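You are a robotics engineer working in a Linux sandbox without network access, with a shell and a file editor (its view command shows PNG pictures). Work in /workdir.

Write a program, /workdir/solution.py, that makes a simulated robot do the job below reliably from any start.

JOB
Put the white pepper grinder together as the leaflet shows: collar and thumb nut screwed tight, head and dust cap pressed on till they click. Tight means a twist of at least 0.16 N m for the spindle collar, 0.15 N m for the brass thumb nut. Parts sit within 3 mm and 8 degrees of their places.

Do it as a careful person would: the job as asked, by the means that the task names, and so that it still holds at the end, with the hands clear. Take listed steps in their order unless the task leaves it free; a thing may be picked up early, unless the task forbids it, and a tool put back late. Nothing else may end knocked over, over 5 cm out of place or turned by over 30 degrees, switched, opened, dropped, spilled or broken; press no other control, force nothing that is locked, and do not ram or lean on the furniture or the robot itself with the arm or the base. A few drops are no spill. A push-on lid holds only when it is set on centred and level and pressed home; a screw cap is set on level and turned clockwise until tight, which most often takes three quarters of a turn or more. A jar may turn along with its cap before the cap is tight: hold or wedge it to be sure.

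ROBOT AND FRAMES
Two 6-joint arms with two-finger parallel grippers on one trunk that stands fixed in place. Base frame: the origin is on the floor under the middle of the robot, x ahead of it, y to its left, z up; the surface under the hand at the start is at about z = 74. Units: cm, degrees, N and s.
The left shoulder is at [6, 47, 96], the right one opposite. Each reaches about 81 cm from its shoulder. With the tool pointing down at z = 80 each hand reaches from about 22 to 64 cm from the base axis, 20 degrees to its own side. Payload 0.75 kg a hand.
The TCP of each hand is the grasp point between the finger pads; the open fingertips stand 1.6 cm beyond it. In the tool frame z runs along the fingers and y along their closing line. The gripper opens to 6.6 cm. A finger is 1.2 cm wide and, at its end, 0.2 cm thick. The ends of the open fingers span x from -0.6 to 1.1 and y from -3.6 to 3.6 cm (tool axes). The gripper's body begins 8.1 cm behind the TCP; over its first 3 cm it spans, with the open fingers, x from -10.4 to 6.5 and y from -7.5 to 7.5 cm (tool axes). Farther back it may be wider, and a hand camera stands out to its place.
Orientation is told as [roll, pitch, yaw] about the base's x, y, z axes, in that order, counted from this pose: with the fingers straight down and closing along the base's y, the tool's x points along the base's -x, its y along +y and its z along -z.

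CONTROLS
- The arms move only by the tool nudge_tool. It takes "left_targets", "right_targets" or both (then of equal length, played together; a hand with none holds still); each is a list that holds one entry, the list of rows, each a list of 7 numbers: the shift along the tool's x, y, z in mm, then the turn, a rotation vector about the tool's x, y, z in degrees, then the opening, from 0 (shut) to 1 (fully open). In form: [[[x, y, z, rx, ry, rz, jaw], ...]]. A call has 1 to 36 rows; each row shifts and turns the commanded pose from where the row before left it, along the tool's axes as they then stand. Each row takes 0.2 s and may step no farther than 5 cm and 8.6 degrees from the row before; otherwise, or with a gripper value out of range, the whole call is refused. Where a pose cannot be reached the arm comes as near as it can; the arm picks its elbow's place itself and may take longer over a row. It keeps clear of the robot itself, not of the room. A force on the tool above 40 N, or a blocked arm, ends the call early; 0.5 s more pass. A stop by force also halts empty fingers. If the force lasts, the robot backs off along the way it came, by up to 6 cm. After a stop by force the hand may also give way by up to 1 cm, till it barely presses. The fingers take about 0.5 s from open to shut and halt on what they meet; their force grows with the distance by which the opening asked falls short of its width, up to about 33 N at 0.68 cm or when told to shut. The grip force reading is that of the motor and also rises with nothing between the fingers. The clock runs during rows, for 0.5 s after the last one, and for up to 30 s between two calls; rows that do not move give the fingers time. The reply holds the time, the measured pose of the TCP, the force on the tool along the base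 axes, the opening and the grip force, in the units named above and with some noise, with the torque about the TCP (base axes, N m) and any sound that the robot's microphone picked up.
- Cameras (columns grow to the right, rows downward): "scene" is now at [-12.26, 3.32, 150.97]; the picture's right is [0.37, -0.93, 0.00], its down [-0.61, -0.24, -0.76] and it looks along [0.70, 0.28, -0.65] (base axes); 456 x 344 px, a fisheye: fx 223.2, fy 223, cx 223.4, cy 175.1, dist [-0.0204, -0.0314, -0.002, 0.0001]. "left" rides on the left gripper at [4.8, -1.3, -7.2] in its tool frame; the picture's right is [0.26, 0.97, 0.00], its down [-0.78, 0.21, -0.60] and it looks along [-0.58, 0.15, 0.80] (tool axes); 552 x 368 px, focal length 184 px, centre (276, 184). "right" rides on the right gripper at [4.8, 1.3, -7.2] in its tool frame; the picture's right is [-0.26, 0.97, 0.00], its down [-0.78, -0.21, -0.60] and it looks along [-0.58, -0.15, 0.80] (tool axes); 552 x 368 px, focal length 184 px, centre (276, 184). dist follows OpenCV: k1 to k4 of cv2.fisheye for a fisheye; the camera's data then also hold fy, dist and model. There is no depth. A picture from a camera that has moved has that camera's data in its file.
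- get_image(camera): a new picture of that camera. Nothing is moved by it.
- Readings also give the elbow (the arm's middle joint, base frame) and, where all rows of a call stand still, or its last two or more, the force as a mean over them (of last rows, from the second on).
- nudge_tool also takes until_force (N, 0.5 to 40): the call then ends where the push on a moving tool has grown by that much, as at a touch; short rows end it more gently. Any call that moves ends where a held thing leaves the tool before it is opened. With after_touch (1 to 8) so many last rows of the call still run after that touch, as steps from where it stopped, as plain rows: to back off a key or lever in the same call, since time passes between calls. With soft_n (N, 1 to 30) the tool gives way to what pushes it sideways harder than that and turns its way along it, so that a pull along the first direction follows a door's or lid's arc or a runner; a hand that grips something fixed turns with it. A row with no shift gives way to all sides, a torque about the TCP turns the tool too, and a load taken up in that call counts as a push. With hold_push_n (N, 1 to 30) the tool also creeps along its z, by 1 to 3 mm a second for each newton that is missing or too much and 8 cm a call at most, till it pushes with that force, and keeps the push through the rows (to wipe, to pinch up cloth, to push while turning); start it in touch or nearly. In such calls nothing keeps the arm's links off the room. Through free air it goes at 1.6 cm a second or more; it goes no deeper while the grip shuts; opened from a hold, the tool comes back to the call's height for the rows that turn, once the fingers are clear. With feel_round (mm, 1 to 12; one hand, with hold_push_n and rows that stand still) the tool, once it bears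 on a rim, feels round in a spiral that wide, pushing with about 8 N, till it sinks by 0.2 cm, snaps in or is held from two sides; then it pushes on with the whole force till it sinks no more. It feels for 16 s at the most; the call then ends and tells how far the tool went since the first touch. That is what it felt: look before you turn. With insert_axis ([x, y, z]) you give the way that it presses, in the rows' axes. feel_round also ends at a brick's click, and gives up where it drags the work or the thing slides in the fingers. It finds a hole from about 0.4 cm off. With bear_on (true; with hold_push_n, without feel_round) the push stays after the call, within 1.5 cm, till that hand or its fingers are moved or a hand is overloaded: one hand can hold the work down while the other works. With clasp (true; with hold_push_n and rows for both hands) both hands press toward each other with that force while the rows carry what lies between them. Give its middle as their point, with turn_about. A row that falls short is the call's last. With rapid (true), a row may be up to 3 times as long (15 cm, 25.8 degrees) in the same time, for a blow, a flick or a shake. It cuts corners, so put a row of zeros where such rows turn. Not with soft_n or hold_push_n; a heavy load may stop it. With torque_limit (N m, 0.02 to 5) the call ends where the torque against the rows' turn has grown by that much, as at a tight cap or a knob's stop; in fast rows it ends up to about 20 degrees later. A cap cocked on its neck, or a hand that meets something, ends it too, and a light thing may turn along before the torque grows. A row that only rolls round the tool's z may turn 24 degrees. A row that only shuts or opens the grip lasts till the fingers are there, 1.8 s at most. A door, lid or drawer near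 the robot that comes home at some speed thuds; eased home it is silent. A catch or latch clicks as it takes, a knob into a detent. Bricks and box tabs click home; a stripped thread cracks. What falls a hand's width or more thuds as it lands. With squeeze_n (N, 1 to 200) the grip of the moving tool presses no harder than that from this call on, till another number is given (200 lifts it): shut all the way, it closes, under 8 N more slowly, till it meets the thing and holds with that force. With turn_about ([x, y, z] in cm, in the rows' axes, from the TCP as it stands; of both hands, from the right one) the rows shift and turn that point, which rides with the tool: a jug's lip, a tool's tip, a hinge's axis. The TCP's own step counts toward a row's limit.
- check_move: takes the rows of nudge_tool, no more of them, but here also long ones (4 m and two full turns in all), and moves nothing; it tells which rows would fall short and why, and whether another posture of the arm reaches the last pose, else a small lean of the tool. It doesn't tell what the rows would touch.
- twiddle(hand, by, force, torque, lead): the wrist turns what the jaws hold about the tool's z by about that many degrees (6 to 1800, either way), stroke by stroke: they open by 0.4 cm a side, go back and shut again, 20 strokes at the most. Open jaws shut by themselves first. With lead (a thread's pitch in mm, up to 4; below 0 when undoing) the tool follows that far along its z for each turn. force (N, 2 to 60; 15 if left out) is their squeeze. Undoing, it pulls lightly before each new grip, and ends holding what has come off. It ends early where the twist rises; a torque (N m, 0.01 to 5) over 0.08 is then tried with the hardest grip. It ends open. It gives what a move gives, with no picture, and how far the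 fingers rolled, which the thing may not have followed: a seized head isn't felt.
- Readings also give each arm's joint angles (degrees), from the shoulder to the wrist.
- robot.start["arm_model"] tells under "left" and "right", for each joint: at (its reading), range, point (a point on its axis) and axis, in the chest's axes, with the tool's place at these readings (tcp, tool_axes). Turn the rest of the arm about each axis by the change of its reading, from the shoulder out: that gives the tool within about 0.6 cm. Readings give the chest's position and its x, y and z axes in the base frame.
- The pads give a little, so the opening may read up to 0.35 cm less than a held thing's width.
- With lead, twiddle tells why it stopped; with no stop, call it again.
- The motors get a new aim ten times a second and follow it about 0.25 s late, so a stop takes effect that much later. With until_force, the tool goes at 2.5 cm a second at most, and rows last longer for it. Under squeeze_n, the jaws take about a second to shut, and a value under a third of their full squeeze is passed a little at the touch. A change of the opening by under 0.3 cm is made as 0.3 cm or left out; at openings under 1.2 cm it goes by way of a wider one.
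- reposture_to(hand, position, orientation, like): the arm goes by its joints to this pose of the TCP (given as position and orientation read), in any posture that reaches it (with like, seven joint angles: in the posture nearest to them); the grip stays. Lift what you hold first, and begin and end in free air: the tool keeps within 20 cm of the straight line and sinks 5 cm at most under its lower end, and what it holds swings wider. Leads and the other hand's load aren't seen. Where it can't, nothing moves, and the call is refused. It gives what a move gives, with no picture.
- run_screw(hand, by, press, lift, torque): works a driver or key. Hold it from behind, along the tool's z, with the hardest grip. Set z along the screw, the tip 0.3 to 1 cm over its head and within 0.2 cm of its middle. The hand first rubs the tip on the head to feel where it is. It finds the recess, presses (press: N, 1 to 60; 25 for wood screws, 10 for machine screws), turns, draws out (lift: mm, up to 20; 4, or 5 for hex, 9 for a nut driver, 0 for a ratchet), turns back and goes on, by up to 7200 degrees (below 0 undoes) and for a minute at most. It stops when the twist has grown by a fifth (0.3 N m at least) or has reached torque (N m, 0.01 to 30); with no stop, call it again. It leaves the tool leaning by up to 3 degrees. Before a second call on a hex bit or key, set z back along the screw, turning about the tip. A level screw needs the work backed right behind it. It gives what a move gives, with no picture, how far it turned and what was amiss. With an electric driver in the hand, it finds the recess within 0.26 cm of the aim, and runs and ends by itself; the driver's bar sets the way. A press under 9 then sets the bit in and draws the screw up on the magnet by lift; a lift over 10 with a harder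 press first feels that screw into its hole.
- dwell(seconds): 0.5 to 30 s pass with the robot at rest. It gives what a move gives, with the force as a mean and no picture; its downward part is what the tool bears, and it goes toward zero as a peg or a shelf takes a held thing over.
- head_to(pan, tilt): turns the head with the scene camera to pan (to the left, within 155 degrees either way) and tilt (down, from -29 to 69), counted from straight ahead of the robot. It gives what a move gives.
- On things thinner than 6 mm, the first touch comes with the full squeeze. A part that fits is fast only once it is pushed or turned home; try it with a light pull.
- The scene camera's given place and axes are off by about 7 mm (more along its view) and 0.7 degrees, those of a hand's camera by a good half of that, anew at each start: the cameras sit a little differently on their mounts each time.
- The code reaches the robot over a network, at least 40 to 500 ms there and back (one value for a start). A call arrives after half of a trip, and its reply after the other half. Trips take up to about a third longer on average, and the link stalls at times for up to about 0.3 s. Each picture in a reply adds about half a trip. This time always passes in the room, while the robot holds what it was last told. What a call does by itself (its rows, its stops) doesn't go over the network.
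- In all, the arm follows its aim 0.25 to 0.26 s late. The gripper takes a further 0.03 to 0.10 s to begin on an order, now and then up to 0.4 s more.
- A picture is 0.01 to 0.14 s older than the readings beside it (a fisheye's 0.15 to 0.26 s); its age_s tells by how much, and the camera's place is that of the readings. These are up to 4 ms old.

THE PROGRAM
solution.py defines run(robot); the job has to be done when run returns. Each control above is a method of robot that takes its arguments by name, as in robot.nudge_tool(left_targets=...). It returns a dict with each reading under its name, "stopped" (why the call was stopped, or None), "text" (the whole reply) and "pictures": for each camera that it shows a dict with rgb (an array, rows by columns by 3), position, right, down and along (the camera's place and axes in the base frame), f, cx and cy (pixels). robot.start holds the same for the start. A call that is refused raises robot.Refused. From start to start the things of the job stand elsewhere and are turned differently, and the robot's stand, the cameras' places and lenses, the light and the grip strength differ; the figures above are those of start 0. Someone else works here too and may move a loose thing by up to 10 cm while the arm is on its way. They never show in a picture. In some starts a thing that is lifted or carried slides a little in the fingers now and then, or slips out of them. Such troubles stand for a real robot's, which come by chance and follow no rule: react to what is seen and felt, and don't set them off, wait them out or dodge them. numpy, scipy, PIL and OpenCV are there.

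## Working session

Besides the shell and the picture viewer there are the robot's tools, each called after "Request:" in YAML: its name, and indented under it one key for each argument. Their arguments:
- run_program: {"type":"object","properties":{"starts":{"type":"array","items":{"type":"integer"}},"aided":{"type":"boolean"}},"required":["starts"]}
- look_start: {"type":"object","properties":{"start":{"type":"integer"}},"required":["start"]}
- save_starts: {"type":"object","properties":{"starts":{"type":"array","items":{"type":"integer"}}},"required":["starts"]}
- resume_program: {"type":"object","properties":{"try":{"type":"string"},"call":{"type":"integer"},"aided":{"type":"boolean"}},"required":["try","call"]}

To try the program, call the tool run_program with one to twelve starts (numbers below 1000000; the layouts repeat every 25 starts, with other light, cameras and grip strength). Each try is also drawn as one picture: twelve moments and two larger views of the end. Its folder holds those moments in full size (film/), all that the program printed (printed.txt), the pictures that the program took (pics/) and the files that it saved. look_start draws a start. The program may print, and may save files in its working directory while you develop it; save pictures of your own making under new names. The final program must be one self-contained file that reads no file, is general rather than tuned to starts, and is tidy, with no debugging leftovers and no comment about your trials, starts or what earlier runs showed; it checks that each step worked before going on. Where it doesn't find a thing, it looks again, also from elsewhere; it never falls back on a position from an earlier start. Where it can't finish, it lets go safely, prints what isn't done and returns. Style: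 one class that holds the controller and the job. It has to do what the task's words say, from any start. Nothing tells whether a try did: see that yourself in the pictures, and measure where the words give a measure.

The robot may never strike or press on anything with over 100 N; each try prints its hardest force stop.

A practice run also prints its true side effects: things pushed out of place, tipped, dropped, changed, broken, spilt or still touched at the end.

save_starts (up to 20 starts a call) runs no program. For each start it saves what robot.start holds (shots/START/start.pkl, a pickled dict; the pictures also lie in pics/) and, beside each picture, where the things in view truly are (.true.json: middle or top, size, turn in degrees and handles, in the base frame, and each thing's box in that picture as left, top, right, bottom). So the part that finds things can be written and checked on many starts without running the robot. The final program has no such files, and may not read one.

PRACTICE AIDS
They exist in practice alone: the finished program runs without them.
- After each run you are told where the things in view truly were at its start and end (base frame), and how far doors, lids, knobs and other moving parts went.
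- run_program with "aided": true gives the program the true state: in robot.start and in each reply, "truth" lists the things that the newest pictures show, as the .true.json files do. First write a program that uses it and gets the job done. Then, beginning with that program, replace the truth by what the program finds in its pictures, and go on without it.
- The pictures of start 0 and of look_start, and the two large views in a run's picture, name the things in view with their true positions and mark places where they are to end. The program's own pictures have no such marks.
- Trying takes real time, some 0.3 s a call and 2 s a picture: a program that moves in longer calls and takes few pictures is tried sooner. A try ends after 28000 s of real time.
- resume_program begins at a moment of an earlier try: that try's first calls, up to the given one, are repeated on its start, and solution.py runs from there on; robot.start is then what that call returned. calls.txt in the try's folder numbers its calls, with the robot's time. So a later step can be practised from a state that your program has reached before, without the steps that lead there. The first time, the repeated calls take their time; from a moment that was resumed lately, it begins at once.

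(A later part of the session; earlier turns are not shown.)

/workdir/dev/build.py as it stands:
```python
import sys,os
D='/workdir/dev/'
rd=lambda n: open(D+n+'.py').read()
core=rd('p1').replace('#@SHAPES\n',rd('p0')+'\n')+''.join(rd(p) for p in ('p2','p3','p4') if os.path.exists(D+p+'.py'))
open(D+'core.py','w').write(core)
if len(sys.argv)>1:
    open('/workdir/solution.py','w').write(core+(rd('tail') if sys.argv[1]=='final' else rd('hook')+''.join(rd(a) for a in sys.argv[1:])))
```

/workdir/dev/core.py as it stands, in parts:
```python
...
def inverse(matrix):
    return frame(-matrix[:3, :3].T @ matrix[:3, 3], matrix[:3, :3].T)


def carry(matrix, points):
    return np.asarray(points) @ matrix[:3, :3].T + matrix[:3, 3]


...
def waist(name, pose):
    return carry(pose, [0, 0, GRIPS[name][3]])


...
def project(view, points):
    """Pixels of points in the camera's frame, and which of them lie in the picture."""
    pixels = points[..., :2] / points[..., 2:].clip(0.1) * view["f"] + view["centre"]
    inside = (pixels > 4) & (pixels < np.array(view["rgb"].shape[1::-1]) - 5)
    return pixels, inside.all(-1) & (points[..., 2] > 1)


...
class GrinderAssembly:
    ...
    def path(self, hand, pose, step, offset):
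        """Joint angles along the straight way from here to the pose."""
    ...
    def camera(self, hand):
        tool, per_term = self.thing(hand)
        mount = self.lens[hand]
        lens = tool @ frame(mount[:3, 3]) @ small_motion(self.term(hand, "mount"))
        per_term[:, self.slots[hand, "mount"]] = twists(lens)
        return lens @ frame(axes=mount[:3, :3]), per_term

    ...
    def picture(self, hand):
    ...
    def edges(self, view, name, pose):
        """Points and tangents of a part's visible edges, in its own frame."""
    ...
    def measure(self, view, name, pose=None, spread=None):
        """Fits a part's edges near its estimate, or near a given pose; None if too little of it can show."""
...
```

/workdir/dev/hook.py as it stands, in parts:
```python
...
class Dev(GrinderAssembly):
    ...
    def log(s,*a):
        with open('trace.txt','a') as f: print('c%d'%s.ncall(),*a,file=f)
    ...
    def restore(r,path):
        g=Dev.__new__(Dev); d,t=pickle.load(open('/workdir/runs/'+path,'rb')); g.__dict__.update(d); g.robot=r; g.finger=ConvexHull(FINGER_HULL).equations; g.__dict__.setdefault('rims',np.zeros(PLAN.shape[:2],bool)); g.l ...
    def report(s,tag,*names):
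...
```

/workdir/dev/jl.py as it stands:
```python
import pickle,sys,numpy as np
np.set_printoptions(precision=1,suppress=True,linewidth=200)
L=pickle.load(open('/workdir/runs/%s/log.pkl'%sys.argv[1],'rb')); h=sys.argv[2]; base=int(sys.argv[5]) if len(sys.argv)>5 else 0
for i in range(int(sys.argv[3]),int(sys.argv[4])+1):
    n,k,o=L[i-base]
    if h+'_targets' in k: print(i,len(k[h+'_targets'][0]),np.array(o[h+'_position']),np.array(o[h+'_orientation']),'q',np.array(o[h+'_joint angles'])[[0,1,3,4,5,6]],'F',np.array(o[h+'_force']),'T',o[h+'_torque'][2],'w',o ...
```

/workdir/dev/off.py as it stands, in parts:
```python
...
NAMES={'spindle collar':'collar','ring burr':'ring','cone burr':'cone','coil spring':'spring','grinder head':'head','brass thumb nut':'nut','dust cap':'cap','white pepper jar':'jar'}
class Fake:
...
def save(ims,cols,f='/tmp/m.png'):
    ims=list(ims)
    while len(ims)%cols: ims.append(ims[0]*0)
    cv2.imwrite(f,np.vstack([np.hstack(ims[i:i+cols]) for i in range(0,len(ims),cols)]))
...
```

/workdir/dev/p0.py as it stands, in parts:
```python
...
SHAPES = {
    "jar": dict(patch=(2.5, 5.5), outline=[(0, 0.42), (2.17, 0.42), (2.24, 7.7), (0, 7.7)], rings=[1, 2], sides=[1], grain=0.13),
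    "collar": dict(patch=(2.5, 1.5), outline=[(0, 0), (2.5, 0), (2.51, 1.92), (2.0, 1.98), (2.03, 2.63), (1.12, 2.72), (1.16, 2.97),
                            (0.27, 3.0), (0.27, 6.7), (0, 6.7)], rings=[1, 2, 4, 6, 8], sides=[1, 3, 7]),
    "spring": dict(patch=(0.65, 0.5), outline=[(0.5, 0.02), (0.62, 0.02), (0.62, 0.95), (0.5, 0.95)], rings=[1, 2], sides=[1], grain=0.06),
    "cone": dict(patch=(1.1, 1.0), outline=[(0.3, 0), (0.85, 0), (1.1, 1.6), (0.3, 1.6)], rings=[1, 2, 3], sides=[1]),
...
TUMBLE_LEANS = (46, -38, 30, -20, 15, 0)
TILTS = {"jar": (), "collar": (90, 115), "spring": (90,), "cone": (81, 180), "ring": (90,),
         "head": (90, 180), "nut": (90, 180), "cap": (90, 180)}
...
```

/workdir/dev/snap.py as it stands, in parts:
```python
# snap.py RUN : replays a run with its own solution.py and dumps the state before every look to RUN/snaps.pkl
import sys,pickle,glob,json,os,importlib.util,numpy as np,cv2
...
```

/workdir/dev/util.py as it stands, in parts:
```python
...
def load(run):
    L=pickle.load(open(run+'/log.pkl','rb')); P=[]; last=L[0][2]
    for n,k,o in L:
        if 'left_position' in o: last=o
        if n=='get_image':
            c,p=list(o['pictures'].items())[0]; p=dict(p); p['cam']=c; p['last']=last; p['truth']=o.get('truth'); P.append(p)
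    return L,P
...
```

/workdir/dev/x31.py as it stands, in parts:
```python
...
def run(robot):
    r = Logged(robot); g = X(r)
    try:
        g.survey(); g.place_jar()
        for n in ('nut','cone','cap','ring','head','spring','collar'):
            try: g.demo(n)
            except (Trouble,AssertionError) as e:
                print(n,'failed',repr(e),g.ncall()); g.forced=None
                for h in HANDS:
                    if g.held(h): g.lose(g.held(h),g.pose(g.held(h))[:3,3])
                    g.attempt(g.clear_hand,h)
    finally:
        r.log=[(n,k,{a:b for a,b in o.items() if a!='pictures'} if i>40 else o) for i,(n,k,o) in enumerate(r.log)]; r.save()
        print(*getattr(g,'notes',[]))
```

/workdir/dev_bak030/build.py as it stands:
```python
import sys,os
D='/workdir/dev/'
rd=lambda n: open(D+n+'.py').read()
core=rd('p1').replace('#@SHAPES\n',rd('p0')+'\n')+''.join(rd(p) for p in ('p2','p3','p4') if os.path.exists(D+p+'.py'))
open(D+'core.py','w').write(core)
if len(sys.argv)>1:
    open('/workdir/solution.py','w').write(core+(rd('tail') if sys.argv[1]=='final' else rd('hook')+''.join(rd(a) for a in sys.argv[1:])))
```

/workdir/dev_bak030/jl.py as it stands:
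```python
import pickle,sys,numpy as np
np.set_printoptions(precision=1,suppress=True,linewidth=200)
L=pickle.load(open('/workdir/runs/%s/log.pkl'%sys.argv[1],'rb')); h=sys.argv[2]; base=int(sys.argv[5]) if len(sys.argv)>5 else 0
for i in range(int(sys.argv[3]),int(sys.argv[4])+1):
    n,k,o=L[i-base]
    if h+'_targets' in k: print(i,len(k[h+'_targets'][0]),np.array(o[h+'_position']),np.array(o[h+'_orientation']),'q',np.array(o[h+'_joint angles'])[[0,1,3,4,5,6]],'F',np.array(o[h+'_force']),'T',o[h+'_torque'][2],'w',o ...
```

Request:
run_program:
  starts: [150]
  aided: true

```text
start 150: the program ran to its end; ended at 2645 s after 1365 calls; force stops 0; side effects: none; picture: runs/032_start150/film.png
truly, at the start (base frame, cm): white pepper jar middle [47.6, -5.7, 78.8], turned 24.0 degrees; coil spring middle [54.1, 26.9, 74.9], turned 74.0 degrees; ring burr middle [59.4, 16.5, 75.5], turned 74.0 degrees; spindle collar middle [51.8, 18.7, 77.7], turned 74.0 degrees; grinder head middle [54.3, -23.6, 76.2], turned 105.0 degrees; brass thumb nut middle [60.3, -30.8, 75.1], turned 105.0 degrees; dust cap middle [62.5, -21.4, 75.9], turned 105.0 degrees; purple tray middle [59.2, -26.4, 74.7], turned -75.0 degrees
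truly, at the end (base frame, cm): 
cone failed Trouble('the cone cannot be picked up') 587
ring failed AssertionError() 974
spring failed AssertionError() 1252
collar failed AssertionError() 1359
nut:0 cap:0 head:0
```

```bash
cd /workdir; grep -v "look\|spot" runs/032_start150/trace.txt | sed 's/array//g; s/  */ /g' | cut -c1-150
```

```text
c13 grip ('right', 'jar') [45.17 45. ]
c16 grip ('right', 'jar') [45.08 45. ]
c23 take right jar True 4.83 24.3 [47.3 -5.62 74. ] (([47.6, -5.7, 74. ]), 0)
c40 === DEMO nut
c40 grip ('right', 'nut') [-28.41 20. ]
c42 grip ('right', 'nut') [16.7 20. ]
c44 grip ('right', 'nut') [16.71 20. ]
c52 take right nut True 2.35 24.2 [ 60.14 -30.68 74.41] (([ 60.3, -30.7, 74.4]), 0)
c63 released nut tilt 1 (([ 33.3, -18.6, 74. ]), 0, 134.0, 75.5)
c85 state nut tilt 0 [ 33.06 -18.64 74.61] (([ 33.3, -18.6, 74. ]), 0, 134.0, 75.5)
c97 take right nut True 2.35 23.8 [ 32.98 -18.56 74.01] (([ 33.2, -18.6, 74. ]), 0)
c106 released nut tilt 84 (([ 33.2, -18.8, 74. ]), 90, 135.0, 76.5)
c127 state nut tilt 93 [ 32.73 -18.73 75.16] (([ 32.9, -18.5, 73.5]), 90, 135.0, 76.7)
c137 take right nut True 2.18 23.9 [ 32.34 -19.21 75.21] (([ 33. , -18.5, 73.5]), 90)
c147 released nut tilt 178 (([ 33. , -18.6, 73.9]), 175, 158.0, 75.7)
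c168 state nut tilt 180 [ 32.9 -18.72 74.9 ] (([ 32.9, -18.6, 74. ]), 180, 160.0, 75.5)
c168 grip ('right', 'nut') [46.45 46. ]
c171 grip ('right', 'nut') [46.45 46. ]
c178 take right nut True 2.2 24.4 [ 32.89 -18.73 75.5 ] (([ 33. , -18.6, 74. ]), 180)
c188 released nut tilt 95 (([ 32.7, -19. , 73.5]), 95, 138.0, 76.8)
c210 state nut tilt 86 [ 32.87 -18.87 75.2 ] (([ 32.8, -18.8, 73.5]), 90, 136.0, 76.7)
c210 grip ('right', 'nut') [45.93 46. ]
c213 grip ('right', 'nut') [45.92 46. ]
c220 take right nut True 2.2 23.9 [ 33.26 -18.41 75.14] (([ 32.8, -18.8, 73.5]), 90)
c230 released nut tilt 4 (([ 33. , -18.9, 74. ]), 1, 113.0, 75.5)
c233 grip ('right', 'nut') [46.01 20. ]
c235 grip ('right', 'nut') [46.03 20. ]
c242 take right nut True 2.2 23.9 [ 33.11 -19.1 74.01] (([ 33.2, -18.9, 74. ]), 0)
c247 === DEMO cone
c247 grip ('left', 'cone') [-21.86 20. ]
c249 grip ('left', 'cone') [-21.83 20. ]
c256 take left cone True 2.04 23.5 [61.81 24.62 74.4 ] (([61.8, 24.6, 74.4]), 0)
c268 released cone tilt 1 (([33.4, 18.6, 74. ]), 0, 49.0, 75.6)
c290 state cone tilt 0 [33.33 18.48 75. ] (([33.4, 18.6, 74. ]), 0, 49.0, 75.6)
c300 take left cone True 2.04 24.4 [33.32 18.42 74. ] (([33.3, 18.5, 74. ]), 0)
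c310 released cone tilt 85 (([33. , 19.2, 73.8]), 85, 44.0, 76.3)
c331 state cone tilt 90 [32.97 18.77 74.91] (([32.8, 18.9, 73.6]), 90, 44.0, 76.4)
c341 take left cone True 1.92 24.4 [32.18 19.41 74.98] (([32.8, 18.9, 73.6]), 90)
c351 released cone tilt 175 (([33. , 19. , 74.3]), 174, 22.0, 76.1)
c372 state cone tilt 180 [33.19 18.74 74.6 ] (([33.3, 18.7, 74. ]), 180, 27.0, 75.6)
c372 grip ('left', 'cone') [-46.1 46. ]
c375 grip ('left', 'cone') [-46.11 46. ]
c383 take left cone True 1.95 23.9 [33.19 18.71 75.6 ] (([33.3, 18.8, 74. ]), 180)
c393 released cone tilt 180 (([33.3, 19. , 74. ]), 180, 25.0, 75.6)
c416 state cone tilt 180 [33.21 18.95 74.6 ] (([33.3, 19. , 74. ]), 180, 25.0, 75.6)
c416 grip ('left', 'cone') [-45.87 46. ]
c419 grip ('left', 'cone') [-45.87 46. ]
c426 take left cone True 1.93 24.0 [33.26 18.98 75.6 ] (([33.4, 19. , 74. ]), 180)
c436 released cone tilt 179 (([33.3, 18.9, 74. ]), 180, 24.0, 75.6)
c439 grip ('left', 'cone') [-46.07 46. ]
c446 take left cone True 1.93 24.0 [33.26 18.9 75.6 ] (([33.4, 18.9, 74. ]), 180)
c456 released cone tilt 180 (([33.3, 19. , 74. ]), 180, 24.0, 75.6)
c460 grip ('left', 'cone') [-45.93 46. ]
c467 take left cone True 1.92 23.4 [33.19 18.86 75.6 ] (([33.3, 18.9, 74. ]), 180)
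c477 released cone tilt 179 (([33.3, 19. , 74. ]), 179, 23.0, 75.6)
c480 grip ('left', 'cone') [-45.99 46. ]
c488 take left cone True 1.92 24.4 [33.13 18.81 75.6 ] (([33.3, 18.9, 74. ]), 180)
c498 released cone tilt 179 (([33.4, 18.8, 74. ]), 180, 22.0, 75.6)
c501 grip ('left', 'cone') [-45.99 46. ]
c509 take left cone True 1.92 23.4 [33.33 18.76 75.6 ] (([33.5, 18.8, 74. ]), 180)
c519 released cone tilt 179 (([33.4, 18.9, 74. ]), 179, 21.0, 75.6)
c522 grip ('left', 'cone') [-46.02 46. ]
c530 take left cone True 1.92 23.6 [33.25 18.84 75.6 ] (([33.4, 18.9, 74. ]), 180)
c540 released cone tilt 179 (([33.4, 19.1, 74. ]), 179, 21.0, 75.6)
c543 grip ('left', 'cone') [-45.77 46. ]
c552 take left cone True 1.92 24.0 [33.34 18.97 75.59] (([33.4, 19.1, 74. ]), 180)
c562 released cone tilt 180 (([33.4, 19. , 74. ]), 180, 22.0, 75.6)
c565 grip ('left', 'cone') [-45.86 46. ]
c574 take left cone True 1.92 23.9 [33.27 18.92 75.6 ] (([33.4, 19. , 74. ]), 180)
c584 released cone tilt 179 (([33.4, 18.8, 74.1]), 179, 21.0, 75.7)
c593 === DEMO cap
c593 grip ('right', 'cap') [39.56 20. ]
c595 grip ('right', 'cap') [24.56 20. ]
c597 grip ('right', 'cap') [24.55 20. ]
c606 take right cap True 5.05 23.9 [ 62.4 -21.16 74.37] (([ 62.6, -21.3, 74.5]), 0)
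c619 released cap tilt 1 (([ 33.3, -18.7, 74. ]), 1, 126.0, 77.2)
c641 state cap tilt 0 [ 33.28 -18.64 75.47] (([ 33.3, -18.7, 74. ]), 0, 126.0, 77.1)
c652 take right cap True 5.05 23.2 [ 33.27 -18.6 73.97] (([ 33.4, -18.6, 74. ]), 0)
c661 released cap tilt 84 (([ 33.2, -18.8, 73.6]), 86, 136.0, 79.8)
c682 state cap tilt 90 [ 33.12 -18.75 76.63] (([ 33.2, -18.7, 73.6]), 90, 136.0, 79.6)
c692 take right cap True 5.07 24.2 [ 32.03 -19.76 76.61] (([ 33.2, -18.6, 73.6]), 90)
c702 released cap tilt 174 (([ 33.4, -19. , 74. ]), 179, 146.0, 77.2)
c723 state cap tilt 180 [ 33.38 -18.94 75.55] (([ 33.5, -19. , 74. ]), 180, 146.0, 77.1)
c723 grip ('right', 'cap') [45.73 46. ]
c726 grip ('right', 'cap') [45.72 46. ]
c734 take right cap True 5.07 23.9 [ 33.47 -19.02 77.06] (([ 33.5, -19.1, 74. ]), 180)
c743 released cap tilt 96 (([ 33.3, -19.2, 73.6]), 96, 137.0, 79.8)
c765 state cap tilt 90 [ 33.53 -18.86 76.59] (([ 33.6, -18.9, 73.6]), 90, 136.0, 79.6)
c765 grip ('right', 'cap') [46.41 46. ]
c768 grip ('right', 'cap') [46.39 46. ]
c775 take right cap True 5.07 23.9 [ 34.59 -17.76 76.57] (([ 33.6, -18.9, 73.6]), 90)
c785 released cap tilt 6 (([ 33.2, -18.8, 74. ]), 2, 127.0, 77.3)
c788 grip ('right', 'cap') [46.15 20. ]
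c790 grip ('right', 'cap') [46.16 20. ]
c797 take right cap True 5.07 23.8 [ 33.01 -18.77 73.99] (([ 33.2, -18.7, 74. ]), 0)
c802 === DEMO ring
c802 grip ('left', 'ring') [-44.79 20. ]
c804 grip ('left', 'ring') [-44.8 20. ]
c813 take left ring True 3.37 24.3 [59.39 16.56 74.41] (([59.5, 16.6, 74.4]), 0)
c826 released ring tilt 2 (([33.5, 18.7, 74. ]), 2, 72.0, 76.4)
c848 state ring tilt 0 [33.24 18.69 75.11] (([33.4, 18.7, 74. ]), 0, 72.0, 76.2)
c858 take left ring True 3.37 24.2 [33.23 18.68 74.01] (([33.5, 18.7, 74. ]), 0)
c865 released ring tilt 84 (([33.2, 18.7, 74.9]), 85, 47.0, 79.8)
c886 state ring tilt 89 [33.15 18.54 75.79] (([33.3, 18.6, 74.9]), 90, 44.0, 79.7)
c896 take left ring True 3.09 24.4 [32.31 19.26 75.76] (([33.3, 18.5, 74.9]), 90)
c904 released ring tilt 172 (([34.5, 17.7, 75.4]), 176, 10.0, 77.9)
c925 state ring tilt 180 [33.19 18.84 75.1 ] (([34.4, 17.7, 73.6]), 146, 15.0, 78.1)
c925 grip ('left', 'ring') [-46. 46.]
c928 grip ('left', 'ring') [-46. 46.]
c935 take left ring True 3.35 24.7 [33.18 18.83 76.2 ] (([34.5, 17.7, 73.6]), 146)
c940 released ring tilt 96 (([34.4, 17.8, 74.9]), 90, 43.0, 79.7)
c962 state ring tilt 90 [33.35 18.73 75.75] (([37.4, 15.7, 74. ]), 0, 76.0, 76.2)
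c962 grip ('left', 'ring') [313.82 46. ]
c965 grip ('left', 'ring') [313.82 46. ]
c974 take left ring False 5.15 0.1 [34.11 17.94 75.75] (([37.4, 15.7, 74. ]), 0)
c982 === DEMO head
c982 grip ('right', 'head') [41. 20.]
c984 grip ('right', 'head') [25.99 20. ]
c986 grip ('right', 'head') [40.99 20. ]
c988 take right head False 6.57 0.0 [ 54.22 -23.5 74.39] (([ 54.3, -23.6, 74.4]), 0)
c988 released head tilt 0 (([ 54.3, -23.6, 74.4]), 0, 105.0, 78.0)
c989 grip ('right', 'head') [40.99 20. ]
c991 grip ('right', 'head') [41.04 20. ]
c998 take right head True 4.89 24.5 [ 54.31 -23.54 74.1 ] (([ 54.3, -23.6, 74.4]), 0)
c1010 released head tilt 1 (([ 33.4, -18.6, 74. ]), 0, 108.0, 77.6)
c1032 state head tilt 0 [ 33.28 -18.67 75.29] (([ 33.4, -18.7, 74. ]), 0, 108.0, 77.6)
c1042 take right head True 4.87 24.2 [ 33.29 -18.7 73.99] (([ 33.5, -18.7, 74. ]), 0)
c1051 released head tilt 84 (([ 33.7, -18.7, 73.1]), 86, 133.0, 80.1)
c1072 state head tilt 90 [ 32.46 -18.28 76.47] (([ 32.9, -17.8, 73. ]), 90, 136.0, 79.9)
c1082 take right head True 4.83 23.6 [ 31.44 -19.11 76.47] (([ 32.8, -17.7, 73. ]), 90)
c1092 released head tilt 175 (([ 33. , -18.8, 73.9]), 176, -169.0, 77.9)
c1113 state head tilt 180 [ 32.96 -18.88 76.32] (([ 33.1, -18.9, 74. ]), 180, -170.0, 77.6)
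c1113 grip ('right', 'head') [46.23 46. ]
c1116 grip ('right', 'head') [46.23 46. ]
c1124 take right head True 4.84 23.7 [ 33.02 -18.95 77.62] (([ 33.1, -18.9, 74. ]), 180)
c1133 released head tilt 97 (([ 32.8, -19.2, 72.9]), 97, 146.0, 80.2)
c1155 state head tilt 91 [ 33.43 -18.69 76.54] (([ 33.2, -19. , 73. ]), 90, 136.0, 80.0)
c1155 grip ('right', 'head') [46.31 46. ]
c1158 grip ('right', 'head') [46.26 46. ]
c1165 take right head True 4.83 23.2 [ 34.33 -17.75 76.53] (([ 33.2, -19. , 73. ]), 90)
c1175 released head tilt 6 (([ 33. , -18.9, 74. ]), 1, 79.0, 77.7)
c1178 grip ('right', 'head') [46.22 20. ]
c1180 grip ('right', 'head') [46.23 20. ]
c1188 take right head True 4.83 24.6 [ 32.96 -19.04 74. ] (([ 33.1, -19. , 74. ]), 0)
c1193 === DEMO spring
c1193 grip ('left', 'spring') [-22.68 20. ]
c1195 grip ('left', 'spring') [-22.68 20. ]
c1197 take left spring False 2.9 0.0 [54.13 26.88 74.39] (([54.1, 26.9, 74.4]), 0)
c1197 released spring tilt 0 (([54.1, 26.9, 74.4]), 0, 74.0, 75.4)
c1198 grip ('left', 'spring') [-22.68 20. ]
c1208 take left spring True 1.15 23.5 [54.4 26.91 74. ] (([54.2, 27.1, 74.4]), 0)
c1219 released spring tilt 2 (([33.4, 18.8, 75.5]), 6, 56.0, 76.7)
c1241 state spring tilt 0 [33.51 18.47 74.5 ] (([32.5, 18.9, 73.8]), 90, 71.0, 75.4)
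c1252 take left spring False 2.9 0.1 [33.51 18.47 74. ] (([32.6, 19. , 73.8]), 90)
c1260 === DEMO collar
c1260 grip ('left', 'collar') [-31.83 20. ]
c1262 grip ('left', 'collar') [-31.83 20. ]
c1264 take left collar False 6.59 0.1 [51.63 18.68 74.42] (([51.5, 18.1, 74.4]), 0)
c1264 released collar tilt 0 (([51.5, 18.1, 74.4]), 0, 75.0, 81.1)
c1265 grip ('left', 'collar') [-31.83 20. ]
c1272 take left collar True 4.89 23.7 [51.36 18.15 74.02] (([51.5, 18.1, 74.4]), 0)
c1284 released collar tilt 2 (([33.6, 18.8, 74.1]), 2, 60.0, 81.0)
c1306 state collar tilt 0 [33.49 18.66 75.04] (([33.5, 18.9, 74. ]), 4, 60.0, 81.1)
c1317 take left collar True 4.9 23.5 [33.57 18.72 74.06] (([33.6, 18.9, 74. ]), 4)
c1325 released collar tilt 84 (([35.3, 17.4, 74.9]), 80, 46.0, 81.9)
c1346 state collar tilt 90 [33.39 19.17 76.51] (([39.7, 17. , 73.1]), 90, 149.0, 79.9)
c1346 grip ('left', 'collar') [-46. -38.]
c1348 grip ('left', 'collar') [-46. -38.]
c1359 take left collar False 6.57 0.1 [32.7 19.89 76.51] (([39.8, 17. , 73. ]), 89)
```

```bash
cd /workdir; python dev/jl.py 032_start150 left 859 866 | cut -c1-150; echo; python dev/jl.py 032_start150 left 1212 1220 | cut -c1-150;echo; python dev/jl.py 032_start150 left 301 311 | cut -c1-150; python - <<'E'
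import pickle,numpy as np
np.set_printoptions(precision=2,suppress=True)
f=open('runs/032_start150/snaps.bin','rb')
try:
  while 1:
    s=pickle.load(f); d=pickle.loads(s['state'])
    if s['v']%18==0: print(s['call'],d['play']['left'].ravel(),d['play']['right'][:,1])
except EOFError: pass
E
```

```text
859 9 [32.5 18.2 79.7] [ -0.8 -46.2 -47.4] q [ 46.7  20.  142.8  -2.7 -29.    1.8] F [  4.5  -6.5 -12.7] T 0.03 w 3.37 
860 3 [32.2 18.6 79.7] [ -0.4 -46.2 -47.7] q [ 46.7  19.5 143.9  -2.2 -29.5   1.2] F [  5.5  -6.7 -10.4] T 0.07 w 3.37 
861 17 [34.1 18.2 78.2] [  2.8  37.1 -45.2] q [46.7 50.9 71.9 -2.  94.4  0.9] F [-12.5  13.5   3.1] T -0.02 w 3.37 
862 4 [34.1 18.2 77.8] [  2.9  37.2 -45.2] q [46.7 51.4 71.6 -2.  94.3  1. ] F [-5.   6.3  9.2] T 0.0 w 3.37 
863 5 [34.1 18.1 77.8] [  2.9  37.  -45.2] q [46.7 51.4 71.5 -2.  94.2  1. ] F [-6.4  7.8 15.4] T -0.02 w 3.37 
864 6 [34.1 18.1 77.8] [  2.4  36.9 -45.4] q [46.6 51.4 71.6 -1.7 94.   0.8] F [ 5.  -5.7 21.9] T 0.07 w 3.37 
865 4 [34.1 18.1 77.8] [  2.2  37.  -45.5] q [46.6 51.4 71.5 -1.6 94.1  0.7] F [ 1.3 -1.7  4.6] T -0.04 w 3.37 
866 3 [34.1 18.  77.8] [  1.9  36.9 -45.6] q [46.5 51.4 71.5 -1.4 94.   0.6] F [-1.2  0.4  1.3] T -0.03 w 5.08 

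1212 25 [33.2 18.7 81.2] [  0.7 -21.3 -47.4] q [ 46.3  14.8 127.1  -1.1  16.8   0. ] F [ 5.8 -5.5 -7.4] T 0.02 w 1.15 
1214 7 [32.8 18.6 78.6] [  0.6 -24.1 -48.4] q [ 46.5  18.7 130.    1.5   7.3  -3.2] F [ 1.4 -2.8  5.3] T -0.05 w 1.15 
1215 5 [32.8 18.6 78. ] [  0.7 -24.3 -48.2] q [ 46.7  20.  130.   -0.8   5.7  -0.7] F [ 2.5 -1.2  6.2] T 0.02 w 1.15 
1216 4 [32.8 18.7 77.4] [  0.7 -24.1 -48.2] q [ 46.7  20.9 130.1  -1.    4.9  -0.5] F [0.7 1.2 5.8] T 0.03 w 1.15 
1217 4 [33.  18.4 77.4] [  0.5 -24.5 -48.1] q [ 46.7  21.3 129.7   0.6   4.5  -1.9] F [-8.5  7.2 11.6] T -0.06 w 1.15 
1218 5 [33.2 18.2 77.3] [  0.4 -25.6 -47.5] q [ 46.7  21.6 129.8  -0.3   3.1  -0.5] F [-1.3  1.  18.9] T 0.0 w 1.13 
1219 4 [33.2 18.2 77.4] [  0.3 -25.8 -47.5] q [ 46.5  21.5 129.8   2.    2.8  -2.9] F [ 6.2 -7.4 -3.3] T -0.07 w 1.13 
1220 3 [33.2 18.2 77.4] [  0.1 -25.9 -47.3] q [ 46.5  21.5 129.8   4.3   2.8  -5. ] F [-1.8  1.7  0.6] T -0.03 w 2.94 

301 7 [32.3 18.1 78.8] [ -0.7 -46.8 -47.9] q [ 47.   22.2 142.9  -2.6 -31.9   1.6] F [  6.1  -5.1 -11.9] T -0.03 w 2.04 
302 3 [32.  18.6 78.8] [ -0.8 -46.6 -47.4] q [ 46.8  21.7 144.   -2.4 -32.3   1.6] F [  6.   -7.3 -11.6] T 0.07 w 2.04 
303 17 [34.  18.5 77.7] [  3.7  37.7 -44.8] q [46.8 51.3 72.3 -2.5 94.2  1.3] F [-12.7  14.    3.4] T -0.05 w 2.04 
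304 4 [33.9 18.5 77.1] [  3.7  38.1 -44.8] q [46.8 52.3 71.9 -2.5 94.1  1.3] F [-10.   10.1   4.5] T 0.02 w 2.04 
305 4 [33.8 18.6 76.5] [  3.7  38.1 -44.8] q [46.8 52.8 72.2 -2.5 93.3  1.3] F [ 4.4 -4.5  2.7] T 0.02 w 2.04 
306 3 [33.9 18.6 76.3] [  3.7  38.1 -44.9] q [46.8 53.1 72.1 -2.5 93.1  1.3] F [-10.8  11.4   4.8] T -0.02 w 2.04 
307 4 [33.9 18.5 75.8] [  3.6  38.1 -44.9] q [46.8 53.9 71.6 -2.4 92.8  1.3] F [-9.9 11.   4.9] T -0.05 w 2.04 
308 4 [34.  18.4 75.6] [  3.5  37.6 -45. ] q [46.8 53.9 71.6 -2.4 92.2  1.3] F [ 3.8 -5.8  8.2] T 0.1 w 2.04 
309 4 [34.  18.4 75.6] [  3.5  37.6 -45. ] q [46.8 54.  71.5 -2.4 92.3  1.3] F [-9.5  9.8 13.8] T 0.07 w 2.04 
310 4 [34.  18.4 75.6] [  3.5  37.7 -45. ] q [46.8 54.  71.4 -2.4 92.4  1.3] F [-0.4 -1.4  0.7] T -0.04 w 2.04 
311 3 [34.  18.4 75.6] [  3.5  37.7 -45. ] q [46.8 54.  71.3 -2.4 92.4  1.3] F [-2.   2.   0.4] T 0.0 w 3.85 
9 [-0.04  1.42  0.    0.16  0.2  -0.19  0.12  1.21  0.47  0.14  0.26  0.11] [1.15 1.2 ]
72 [-0.15  1.22  0.18  0.22  0.12 -0.29  0.13  1.19  0.45  0.15  0.27  0.12] [1.03 1.11]
130 [-0.15  1.22  0.18  0.22  0.12 -0.29  0.13  1.19  0.45  0.15  0.27  0.12] [1.01 0.99]
195 [-0.15  1.22  0.18  0.22  0.12 -0.29  0.13  1.19  0.45  0.15  0.27  0.12] [1.23 0.95]
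253 [-0.03  1.39  0.37  0.12  0.18 -0.33  0.13  1.18  0.41  0.14  0.23  0.12] [1.3  0.94]
318 [ 0.1   1.03  0.48 -0.01 -0.05  0.05  0.13  1.04  0.44  0.17  0.24  0.16] [1.3  0.94]
375 [ 0.06  0.96  0.35 -0.15 -0.03  0.1   0.1   0.97  0.42  0.08  0.27  0.12] [1.3  0.94]
441 [-0.13  0.98  0.31 -0.41  0.05  0.25  0.12  0.9   0.41  0.2   0.25  0.25] [1.3  0.94]
529 [-0.09  1.13  0.06 -0.08 -0.16  0.01  0.09  0.92  0.42  0.07  0.22  0.16] [1.15 0.93]
626 [-0.08  0.9   0.29 -0.06  0.08  0.2   0.12  0.91  0.44  0.11  0.19  0.2 ] [1.22 1.02]
682 [-0.08  0.9   0.29 -0.06  0.08  0.2   0.12  0.91  0.44  0.11  0.19  0.2 ] [0.61 0.95]
748 [-0.08  0.9   0.29 -0.06  0.08  0.2   0.12  0.91  0.44  0.11  0.19  0.2 ] [1.16 0.97]
806 [-0.06  1.17  0.37  0.05  0.12 -0.02  0.12  0.88  0.45  0.1   0.2   0.18] [1.77 0.97]
871 [ 0.16  1.3   0.13 -0.33  0.02  0.44  0.14  0.92  0.47  0.13  0.21  0.22] [1.77 0.97]
925 [-0.1   0.85  0.38 -0.06  0.11 -0.23  0.13  0.9   0.45  0.07  0.23  0.21] [1.77 0.97]
984 [ 0.01  0.96  0.28 -0.04  0.2  -0.01  0.15  0.92  0.45  0.19  0.28  0.21] [1.3  0.96]
1037 [ 0.01  0.96  0.28 -0.04  0.2  -0.01  0.15  0.92  0.45  0.19  0.28  0.21] [0.97 0.99]
1103 [ 0.01  0.96  0.28 -0.04  0.2  -0.01  0.15  0.92  0.45  0.19  0.28  0.21] [1.23 0.99]
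1158 [ 0.01  0.96  0.28 -0.04  0.2  -0.01  0.15  0.92  0.45  0.19  0.28  0.21] [0.76 0.91]
1228 [-0.05  1.15  0.54  0.01 -0.35 -0.1   0.14  0.99  0.44  0.1   0.25  0.13] [1.47 0.97]
1291 [-0.16  1.11  0.32 -0.1   0.09 -0.16  0.11  1.    0.43  0.16  0.2   0.23] [1.4  0.96]
1346 [ 0.1   1.04  0.43 -0.1  -0.12 -0.04  0.09  0.97  0.42  0.11  0.28  0.17] [1.4  0.96]
```

```bash
cd /workdir/dev; sed -i 's/"cone": (81, 180)/"cone": (90, 180)/' p0.py; sed -i "s/for n in ('nut','cone','cap','ring','head','spring','collar'):/for n in ('cone','ring','nut','cap','head','spring','collar'):/" x31.py; python build.py x31
cat > sn.py <<'E'
from off import *
import glob
cv2.setNumThreads(1)
_g=None
def snaps(run):
    run='/workdir/runs/'+run
    if os.path.exists(run+'/snaps.pkl'):
        for v,s in enumerate(pickle.load(open(run+'/snaps.pkl','rb'))): s['v']=v; s['run']=run; yield s
        return
    f=open(run+'/snaps.bin','rb')
    try:
        while 1: s=pickle.load(f); s['run']=run; yield s
    except EOFError: pass
def load(s,cls=GrinderAssembly):
    """Returns the program in the state before this look, with robot.get_image giving the look's picture."""
    global _g
    f=Fake()
    if _g is None:
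        f.start=pickle.load(open('/workdir/runs/030_start131/log.pkl','rb'))[0][2]; _g=GrinderAssembly(f).__dict__
    g=cls.__new__(cls); g.__dict__.update(pickle.loads(pickle.dumps({k:v for k,v in _g.items() if k not in('robot','solid')}))); g.solid=_g['solid']
    g.__dict__.update(pickle.loads(s['state'])); g.robot=f
    rgb=cv2.imdecode(s['png'],1) if 'png' in s else cv2.imread(s['file'])[...,::-1]
    f.next={'pictures':{s['hand']:dict(s['shot'],rgb=rgb)}}
    return g
def true(s,n):
    for k,t in s['truth'].items():
        if NAMES.get(k)==n: return t
def crop(g,v,n,pose=None,r=None,size=200,edges=True):
    pose=g.pose(n) if pose is None else pose; cam=inverse(g.camera(v['hand'])[0]); c=carry(cam,waist(n,pose)); u=project(v,c)[0]
    r=r or (SHAPES[n]['patch'][0]*1.5+.6+(n=='collar')*2.5); sc=size/2/(r*v['f']/c[2])
    M=np.array([[-sc,0,size/2+sc*u[0]],[0,-sc,size/2+sc*u[1]]]); im=cv2.warpAffine(np.clip(v['rgb']*1.2,0,255).astype('u1')[...,::-1],M,(size,size),flags=cv2.INTER_CUBIC)
    if edges:
        X,_=g.edges(v,n,pose)
        if len(X):
            for p in project(v,carry(cam@pose,X))[0]@M[:,:2].T+M[:,2]:
                if 0<=p.min() and p.max()<size-1: im[int(p[1]+.5),int(p[0]+.5)]=(0,255,255)
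    return im
E
cat > /tmp/a.py <<'E'
from sn import *
ims=[]
for n in ('nut','cone','cap','head'):
    S=[s for s in snaps('032_start150') if s['tag']==n]
    for i in (0,8,9,11,16,22):
        s=S[i]; g=load(s); v=g.picture(s['hand']); f=g.measure(v,n); ims.append(crop(g,v,n,f['pose'] if f else None)); cv2.putText(ims[-1],'%.2f'%(f['quality'] if f else 0),(2,14),0,.5,(0,255,0))
save(ims,6)
E
PYTHONPATH=$PYTHONPATH:/workdir/dev python /tmp/a.py
```

```text
(no output)
```

View /tmp/m.png

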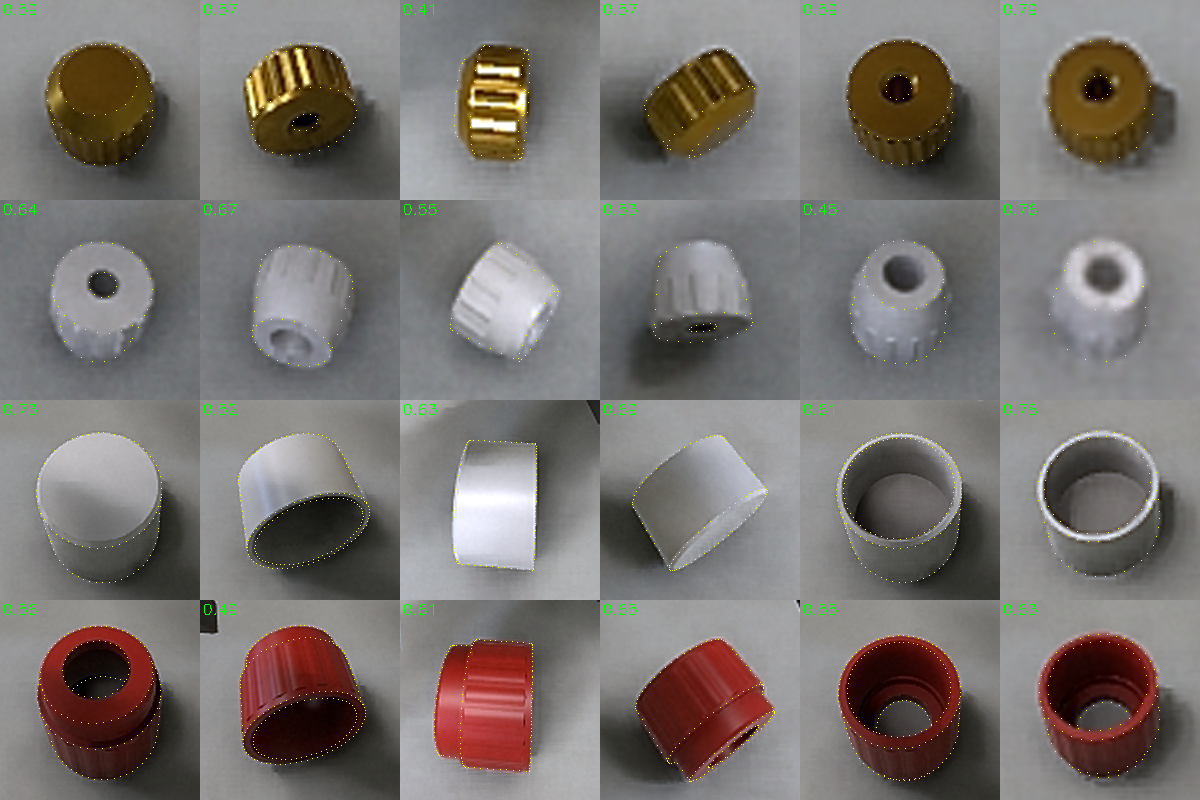

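Request:
run_program:
  starts: [154,157,161]
  aided: true

```text
start 154: the program ran to its end; ended at 2626 s after 1159 calls; force stops 0; side effects: none; picture: runs/033_start154/film.png
truly, at the start (base frame, cm): white pepper jar middle [54.6, -4.8, 78.8], turned 180.0 degrees; coil spring middle [51.2, 23.6, 74.9], turned 92.0 degrees; cone burr middle [59.2, 23.9, 75.2], turned 92.0 degrees; ring burr middle [59.5, 15.4, 75.5], turned 92.0 degrees; spindle collar middle [51.5, 15.1, 77.7], turned 92.0 degrees; grinder head middle [50.0, -25.4, 76.2], turned 101.0 degrees; brass thumb nut middle [55.5, -33.1, 75.1], turned 101.0 degrees; dust cap middle [58.4, -23.9, 75.9], turned 101.0 degrees; teal tray middle [55.4, 19.2, 74.7], turned -88.0 degrees; purple tray middle [54.7, -28.6, 74.7], turned -79.0 degrees
truly, at the end (base frame, cm): white pepper jar middle [33.2, 0.5, 78.8], turned -161.0 degrees; cone burr middle [59.3, 23.9, 75.2], turned 134.0 degrees; ring burr middle [59.4, 15.5, 75.5], turned 93.0 degrees; spindle collar middle [32.2, 21.3, 77.3], turned 69.0 degrees; grinder head middle [50.1, -25.4, 76.2], turned 60.0 degrees; brass thumb nut middle [55.5, -33.7, 75.1], turned 95.0 degrees; dust cap middle [58.3, -23.8, 75.9], turned 104.0 degrees; teal tray middle [55.4, 19.3, 74.7], turned -88.0 degrees; purple tray middle [54.7, -28.6, 74.7], turned -79.0 degrees; leaflet middle [79.1, -14.2, 87.3], turned -91.0 degrees
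nut failed Trouble('the nut has slipped out of the hand') 475
collar failed Trouble('the collar cannot be picked up') 1153
cone:0 ring:0 cap:0 head:0 spring:0

start 157: the program ran to its end; ended at 1675 s after 816 calls; force stops 0; side effects: none; picture: runs/033_start157/film.png
truly, at the start (base frame, cm): white pepper jar middle [55.7, 3.5, 78.8], turned 169.0 degrees; cone burr middle [61.4, 27.6, 75.2], turned 76.0 degrees; ring burr middle [59.3, 19.3, 75.5], turned 76.0 degrees; spindle collar middle [51.5, 21.3, 77.7], turned 76.0 degrees; grinder head middle [50.3, -22.7, 76.2], turned 91.0 degrees; brass thumb nut middle [54.4, -31.2, 75.1], turned 91.0 degrees; dust cap middle [58.8, -22.6, 75.9], turned 91.0 degrees; purple tray middle [54.3, -26.7, 74.7], turned -89.0 degrees
truly, at the end (base frame, cm): white pepper jar middle [33.9, -0.6, 78.8], turned 152.0 degrees; coil spring middle [33.0, 14.8, 74.5], turned -155.0 degrees; cone burr middle [61.5, 27.2, 75.2], turned 50.0 degrees; ring burr middle [36.3, 19.1, 75.7], turned -124.0 degrees; spindle collar middle [29.4, 16.4, 75.7], turned 128.0 degrees; grinder head middle [33.2, -7.2, 76.5], turned -80.0 degrees; brass thumb nut middle [34.4, -18.5, 74.7], turned 66.0 degrees; dust cap middle [40.8, -13.5, 75.5], turned 158.0 degrees; purple tray middle [54.3, -26.7, 74.7], turned -89.0 degrees; teal tray middle [56.4, 24.2, 74.7], turned -104.0 degrees; leaflet middle [81.3, -6.0, 87.3], turned -88.0 degrees
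ring failed Trouble('the ring has slipped out of the hand') 431
nut failed Trouble('the nut has slipped out of the hand') 493
cap failed AssertionError() 597
head failed AssertionError() 699
spring failed AssertionError() 758
collar failed AssertionError() 809
cone:0

start 161: the program ran to its end; ended at 2591 s after 1170 calls; force stops 0; side effects: none; picture: runs/033_start161/film.png
truly, at the start (base frame, cm): white pepper jar middle [58.5, 12.7, 78.8], turned 124.0 degrees; coil spring middle [55.0, 38.8, 74.9], turned 68.0 degrees; cone burr middle [62.4, 35.8, 75.2], turned 68.0 degrees; ring burr middle [59.3, 27.9, 75.5], turned 68.0 degrees; spindle collar middle [51.8, 30.9, 77.7], turned 68.0 degrees; grinder head middle [52.0, -13.4, 76.2], turned 96.0 degrees; brass thumb nut middle [56.9, -21.5, 75.1], turned 96.0 degrees; dust cap middle [60.5, -12.6, 75.9], turned 96.0 degrees; purple tray middle [56.4, -17.0, 74.7], turned -84.0 degrees; teal tray middle [57.0, 33.1, 74.7], turned -112.0 degrees
truly, at the end (base frame, cm): white pepper jar middle [33.2, -0.8, 78.8], turned 98.0 degrees; cone burr middle [53.5, 35.1, 75.2], turned 66.0 degrees; ring burr middle [59.6, 28.1, 75.5], turned 37.0 degrees; spindle collar middle [31.8, 20.1, 77.3], turned 65.0 degrees; grinder head middle [52.1, -13.1, 76.2], turned 113.0 degrees; brass thumb nut middle [57.4, -21.4, 75.1], turned 92.0 degrees; dust cap middle [60.6, -12.5, 75.9], turned 130.0 degrees; purple tray middle [56.4, -17.0, 74.7], turned -84.0 degrees; teal tray middle [57.0, 33.1, 74.7], turned -112.0 degrees; leaflet middle [82.3, 9.7, 87.3], turned -90.0 degrees
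cone failed Trouble('the cone cannot be picked up') 63
collar failed Trouble('the collar cannot be picked up') 1164
ring:0 nut:0 cap:0 head:0 spring:0
```

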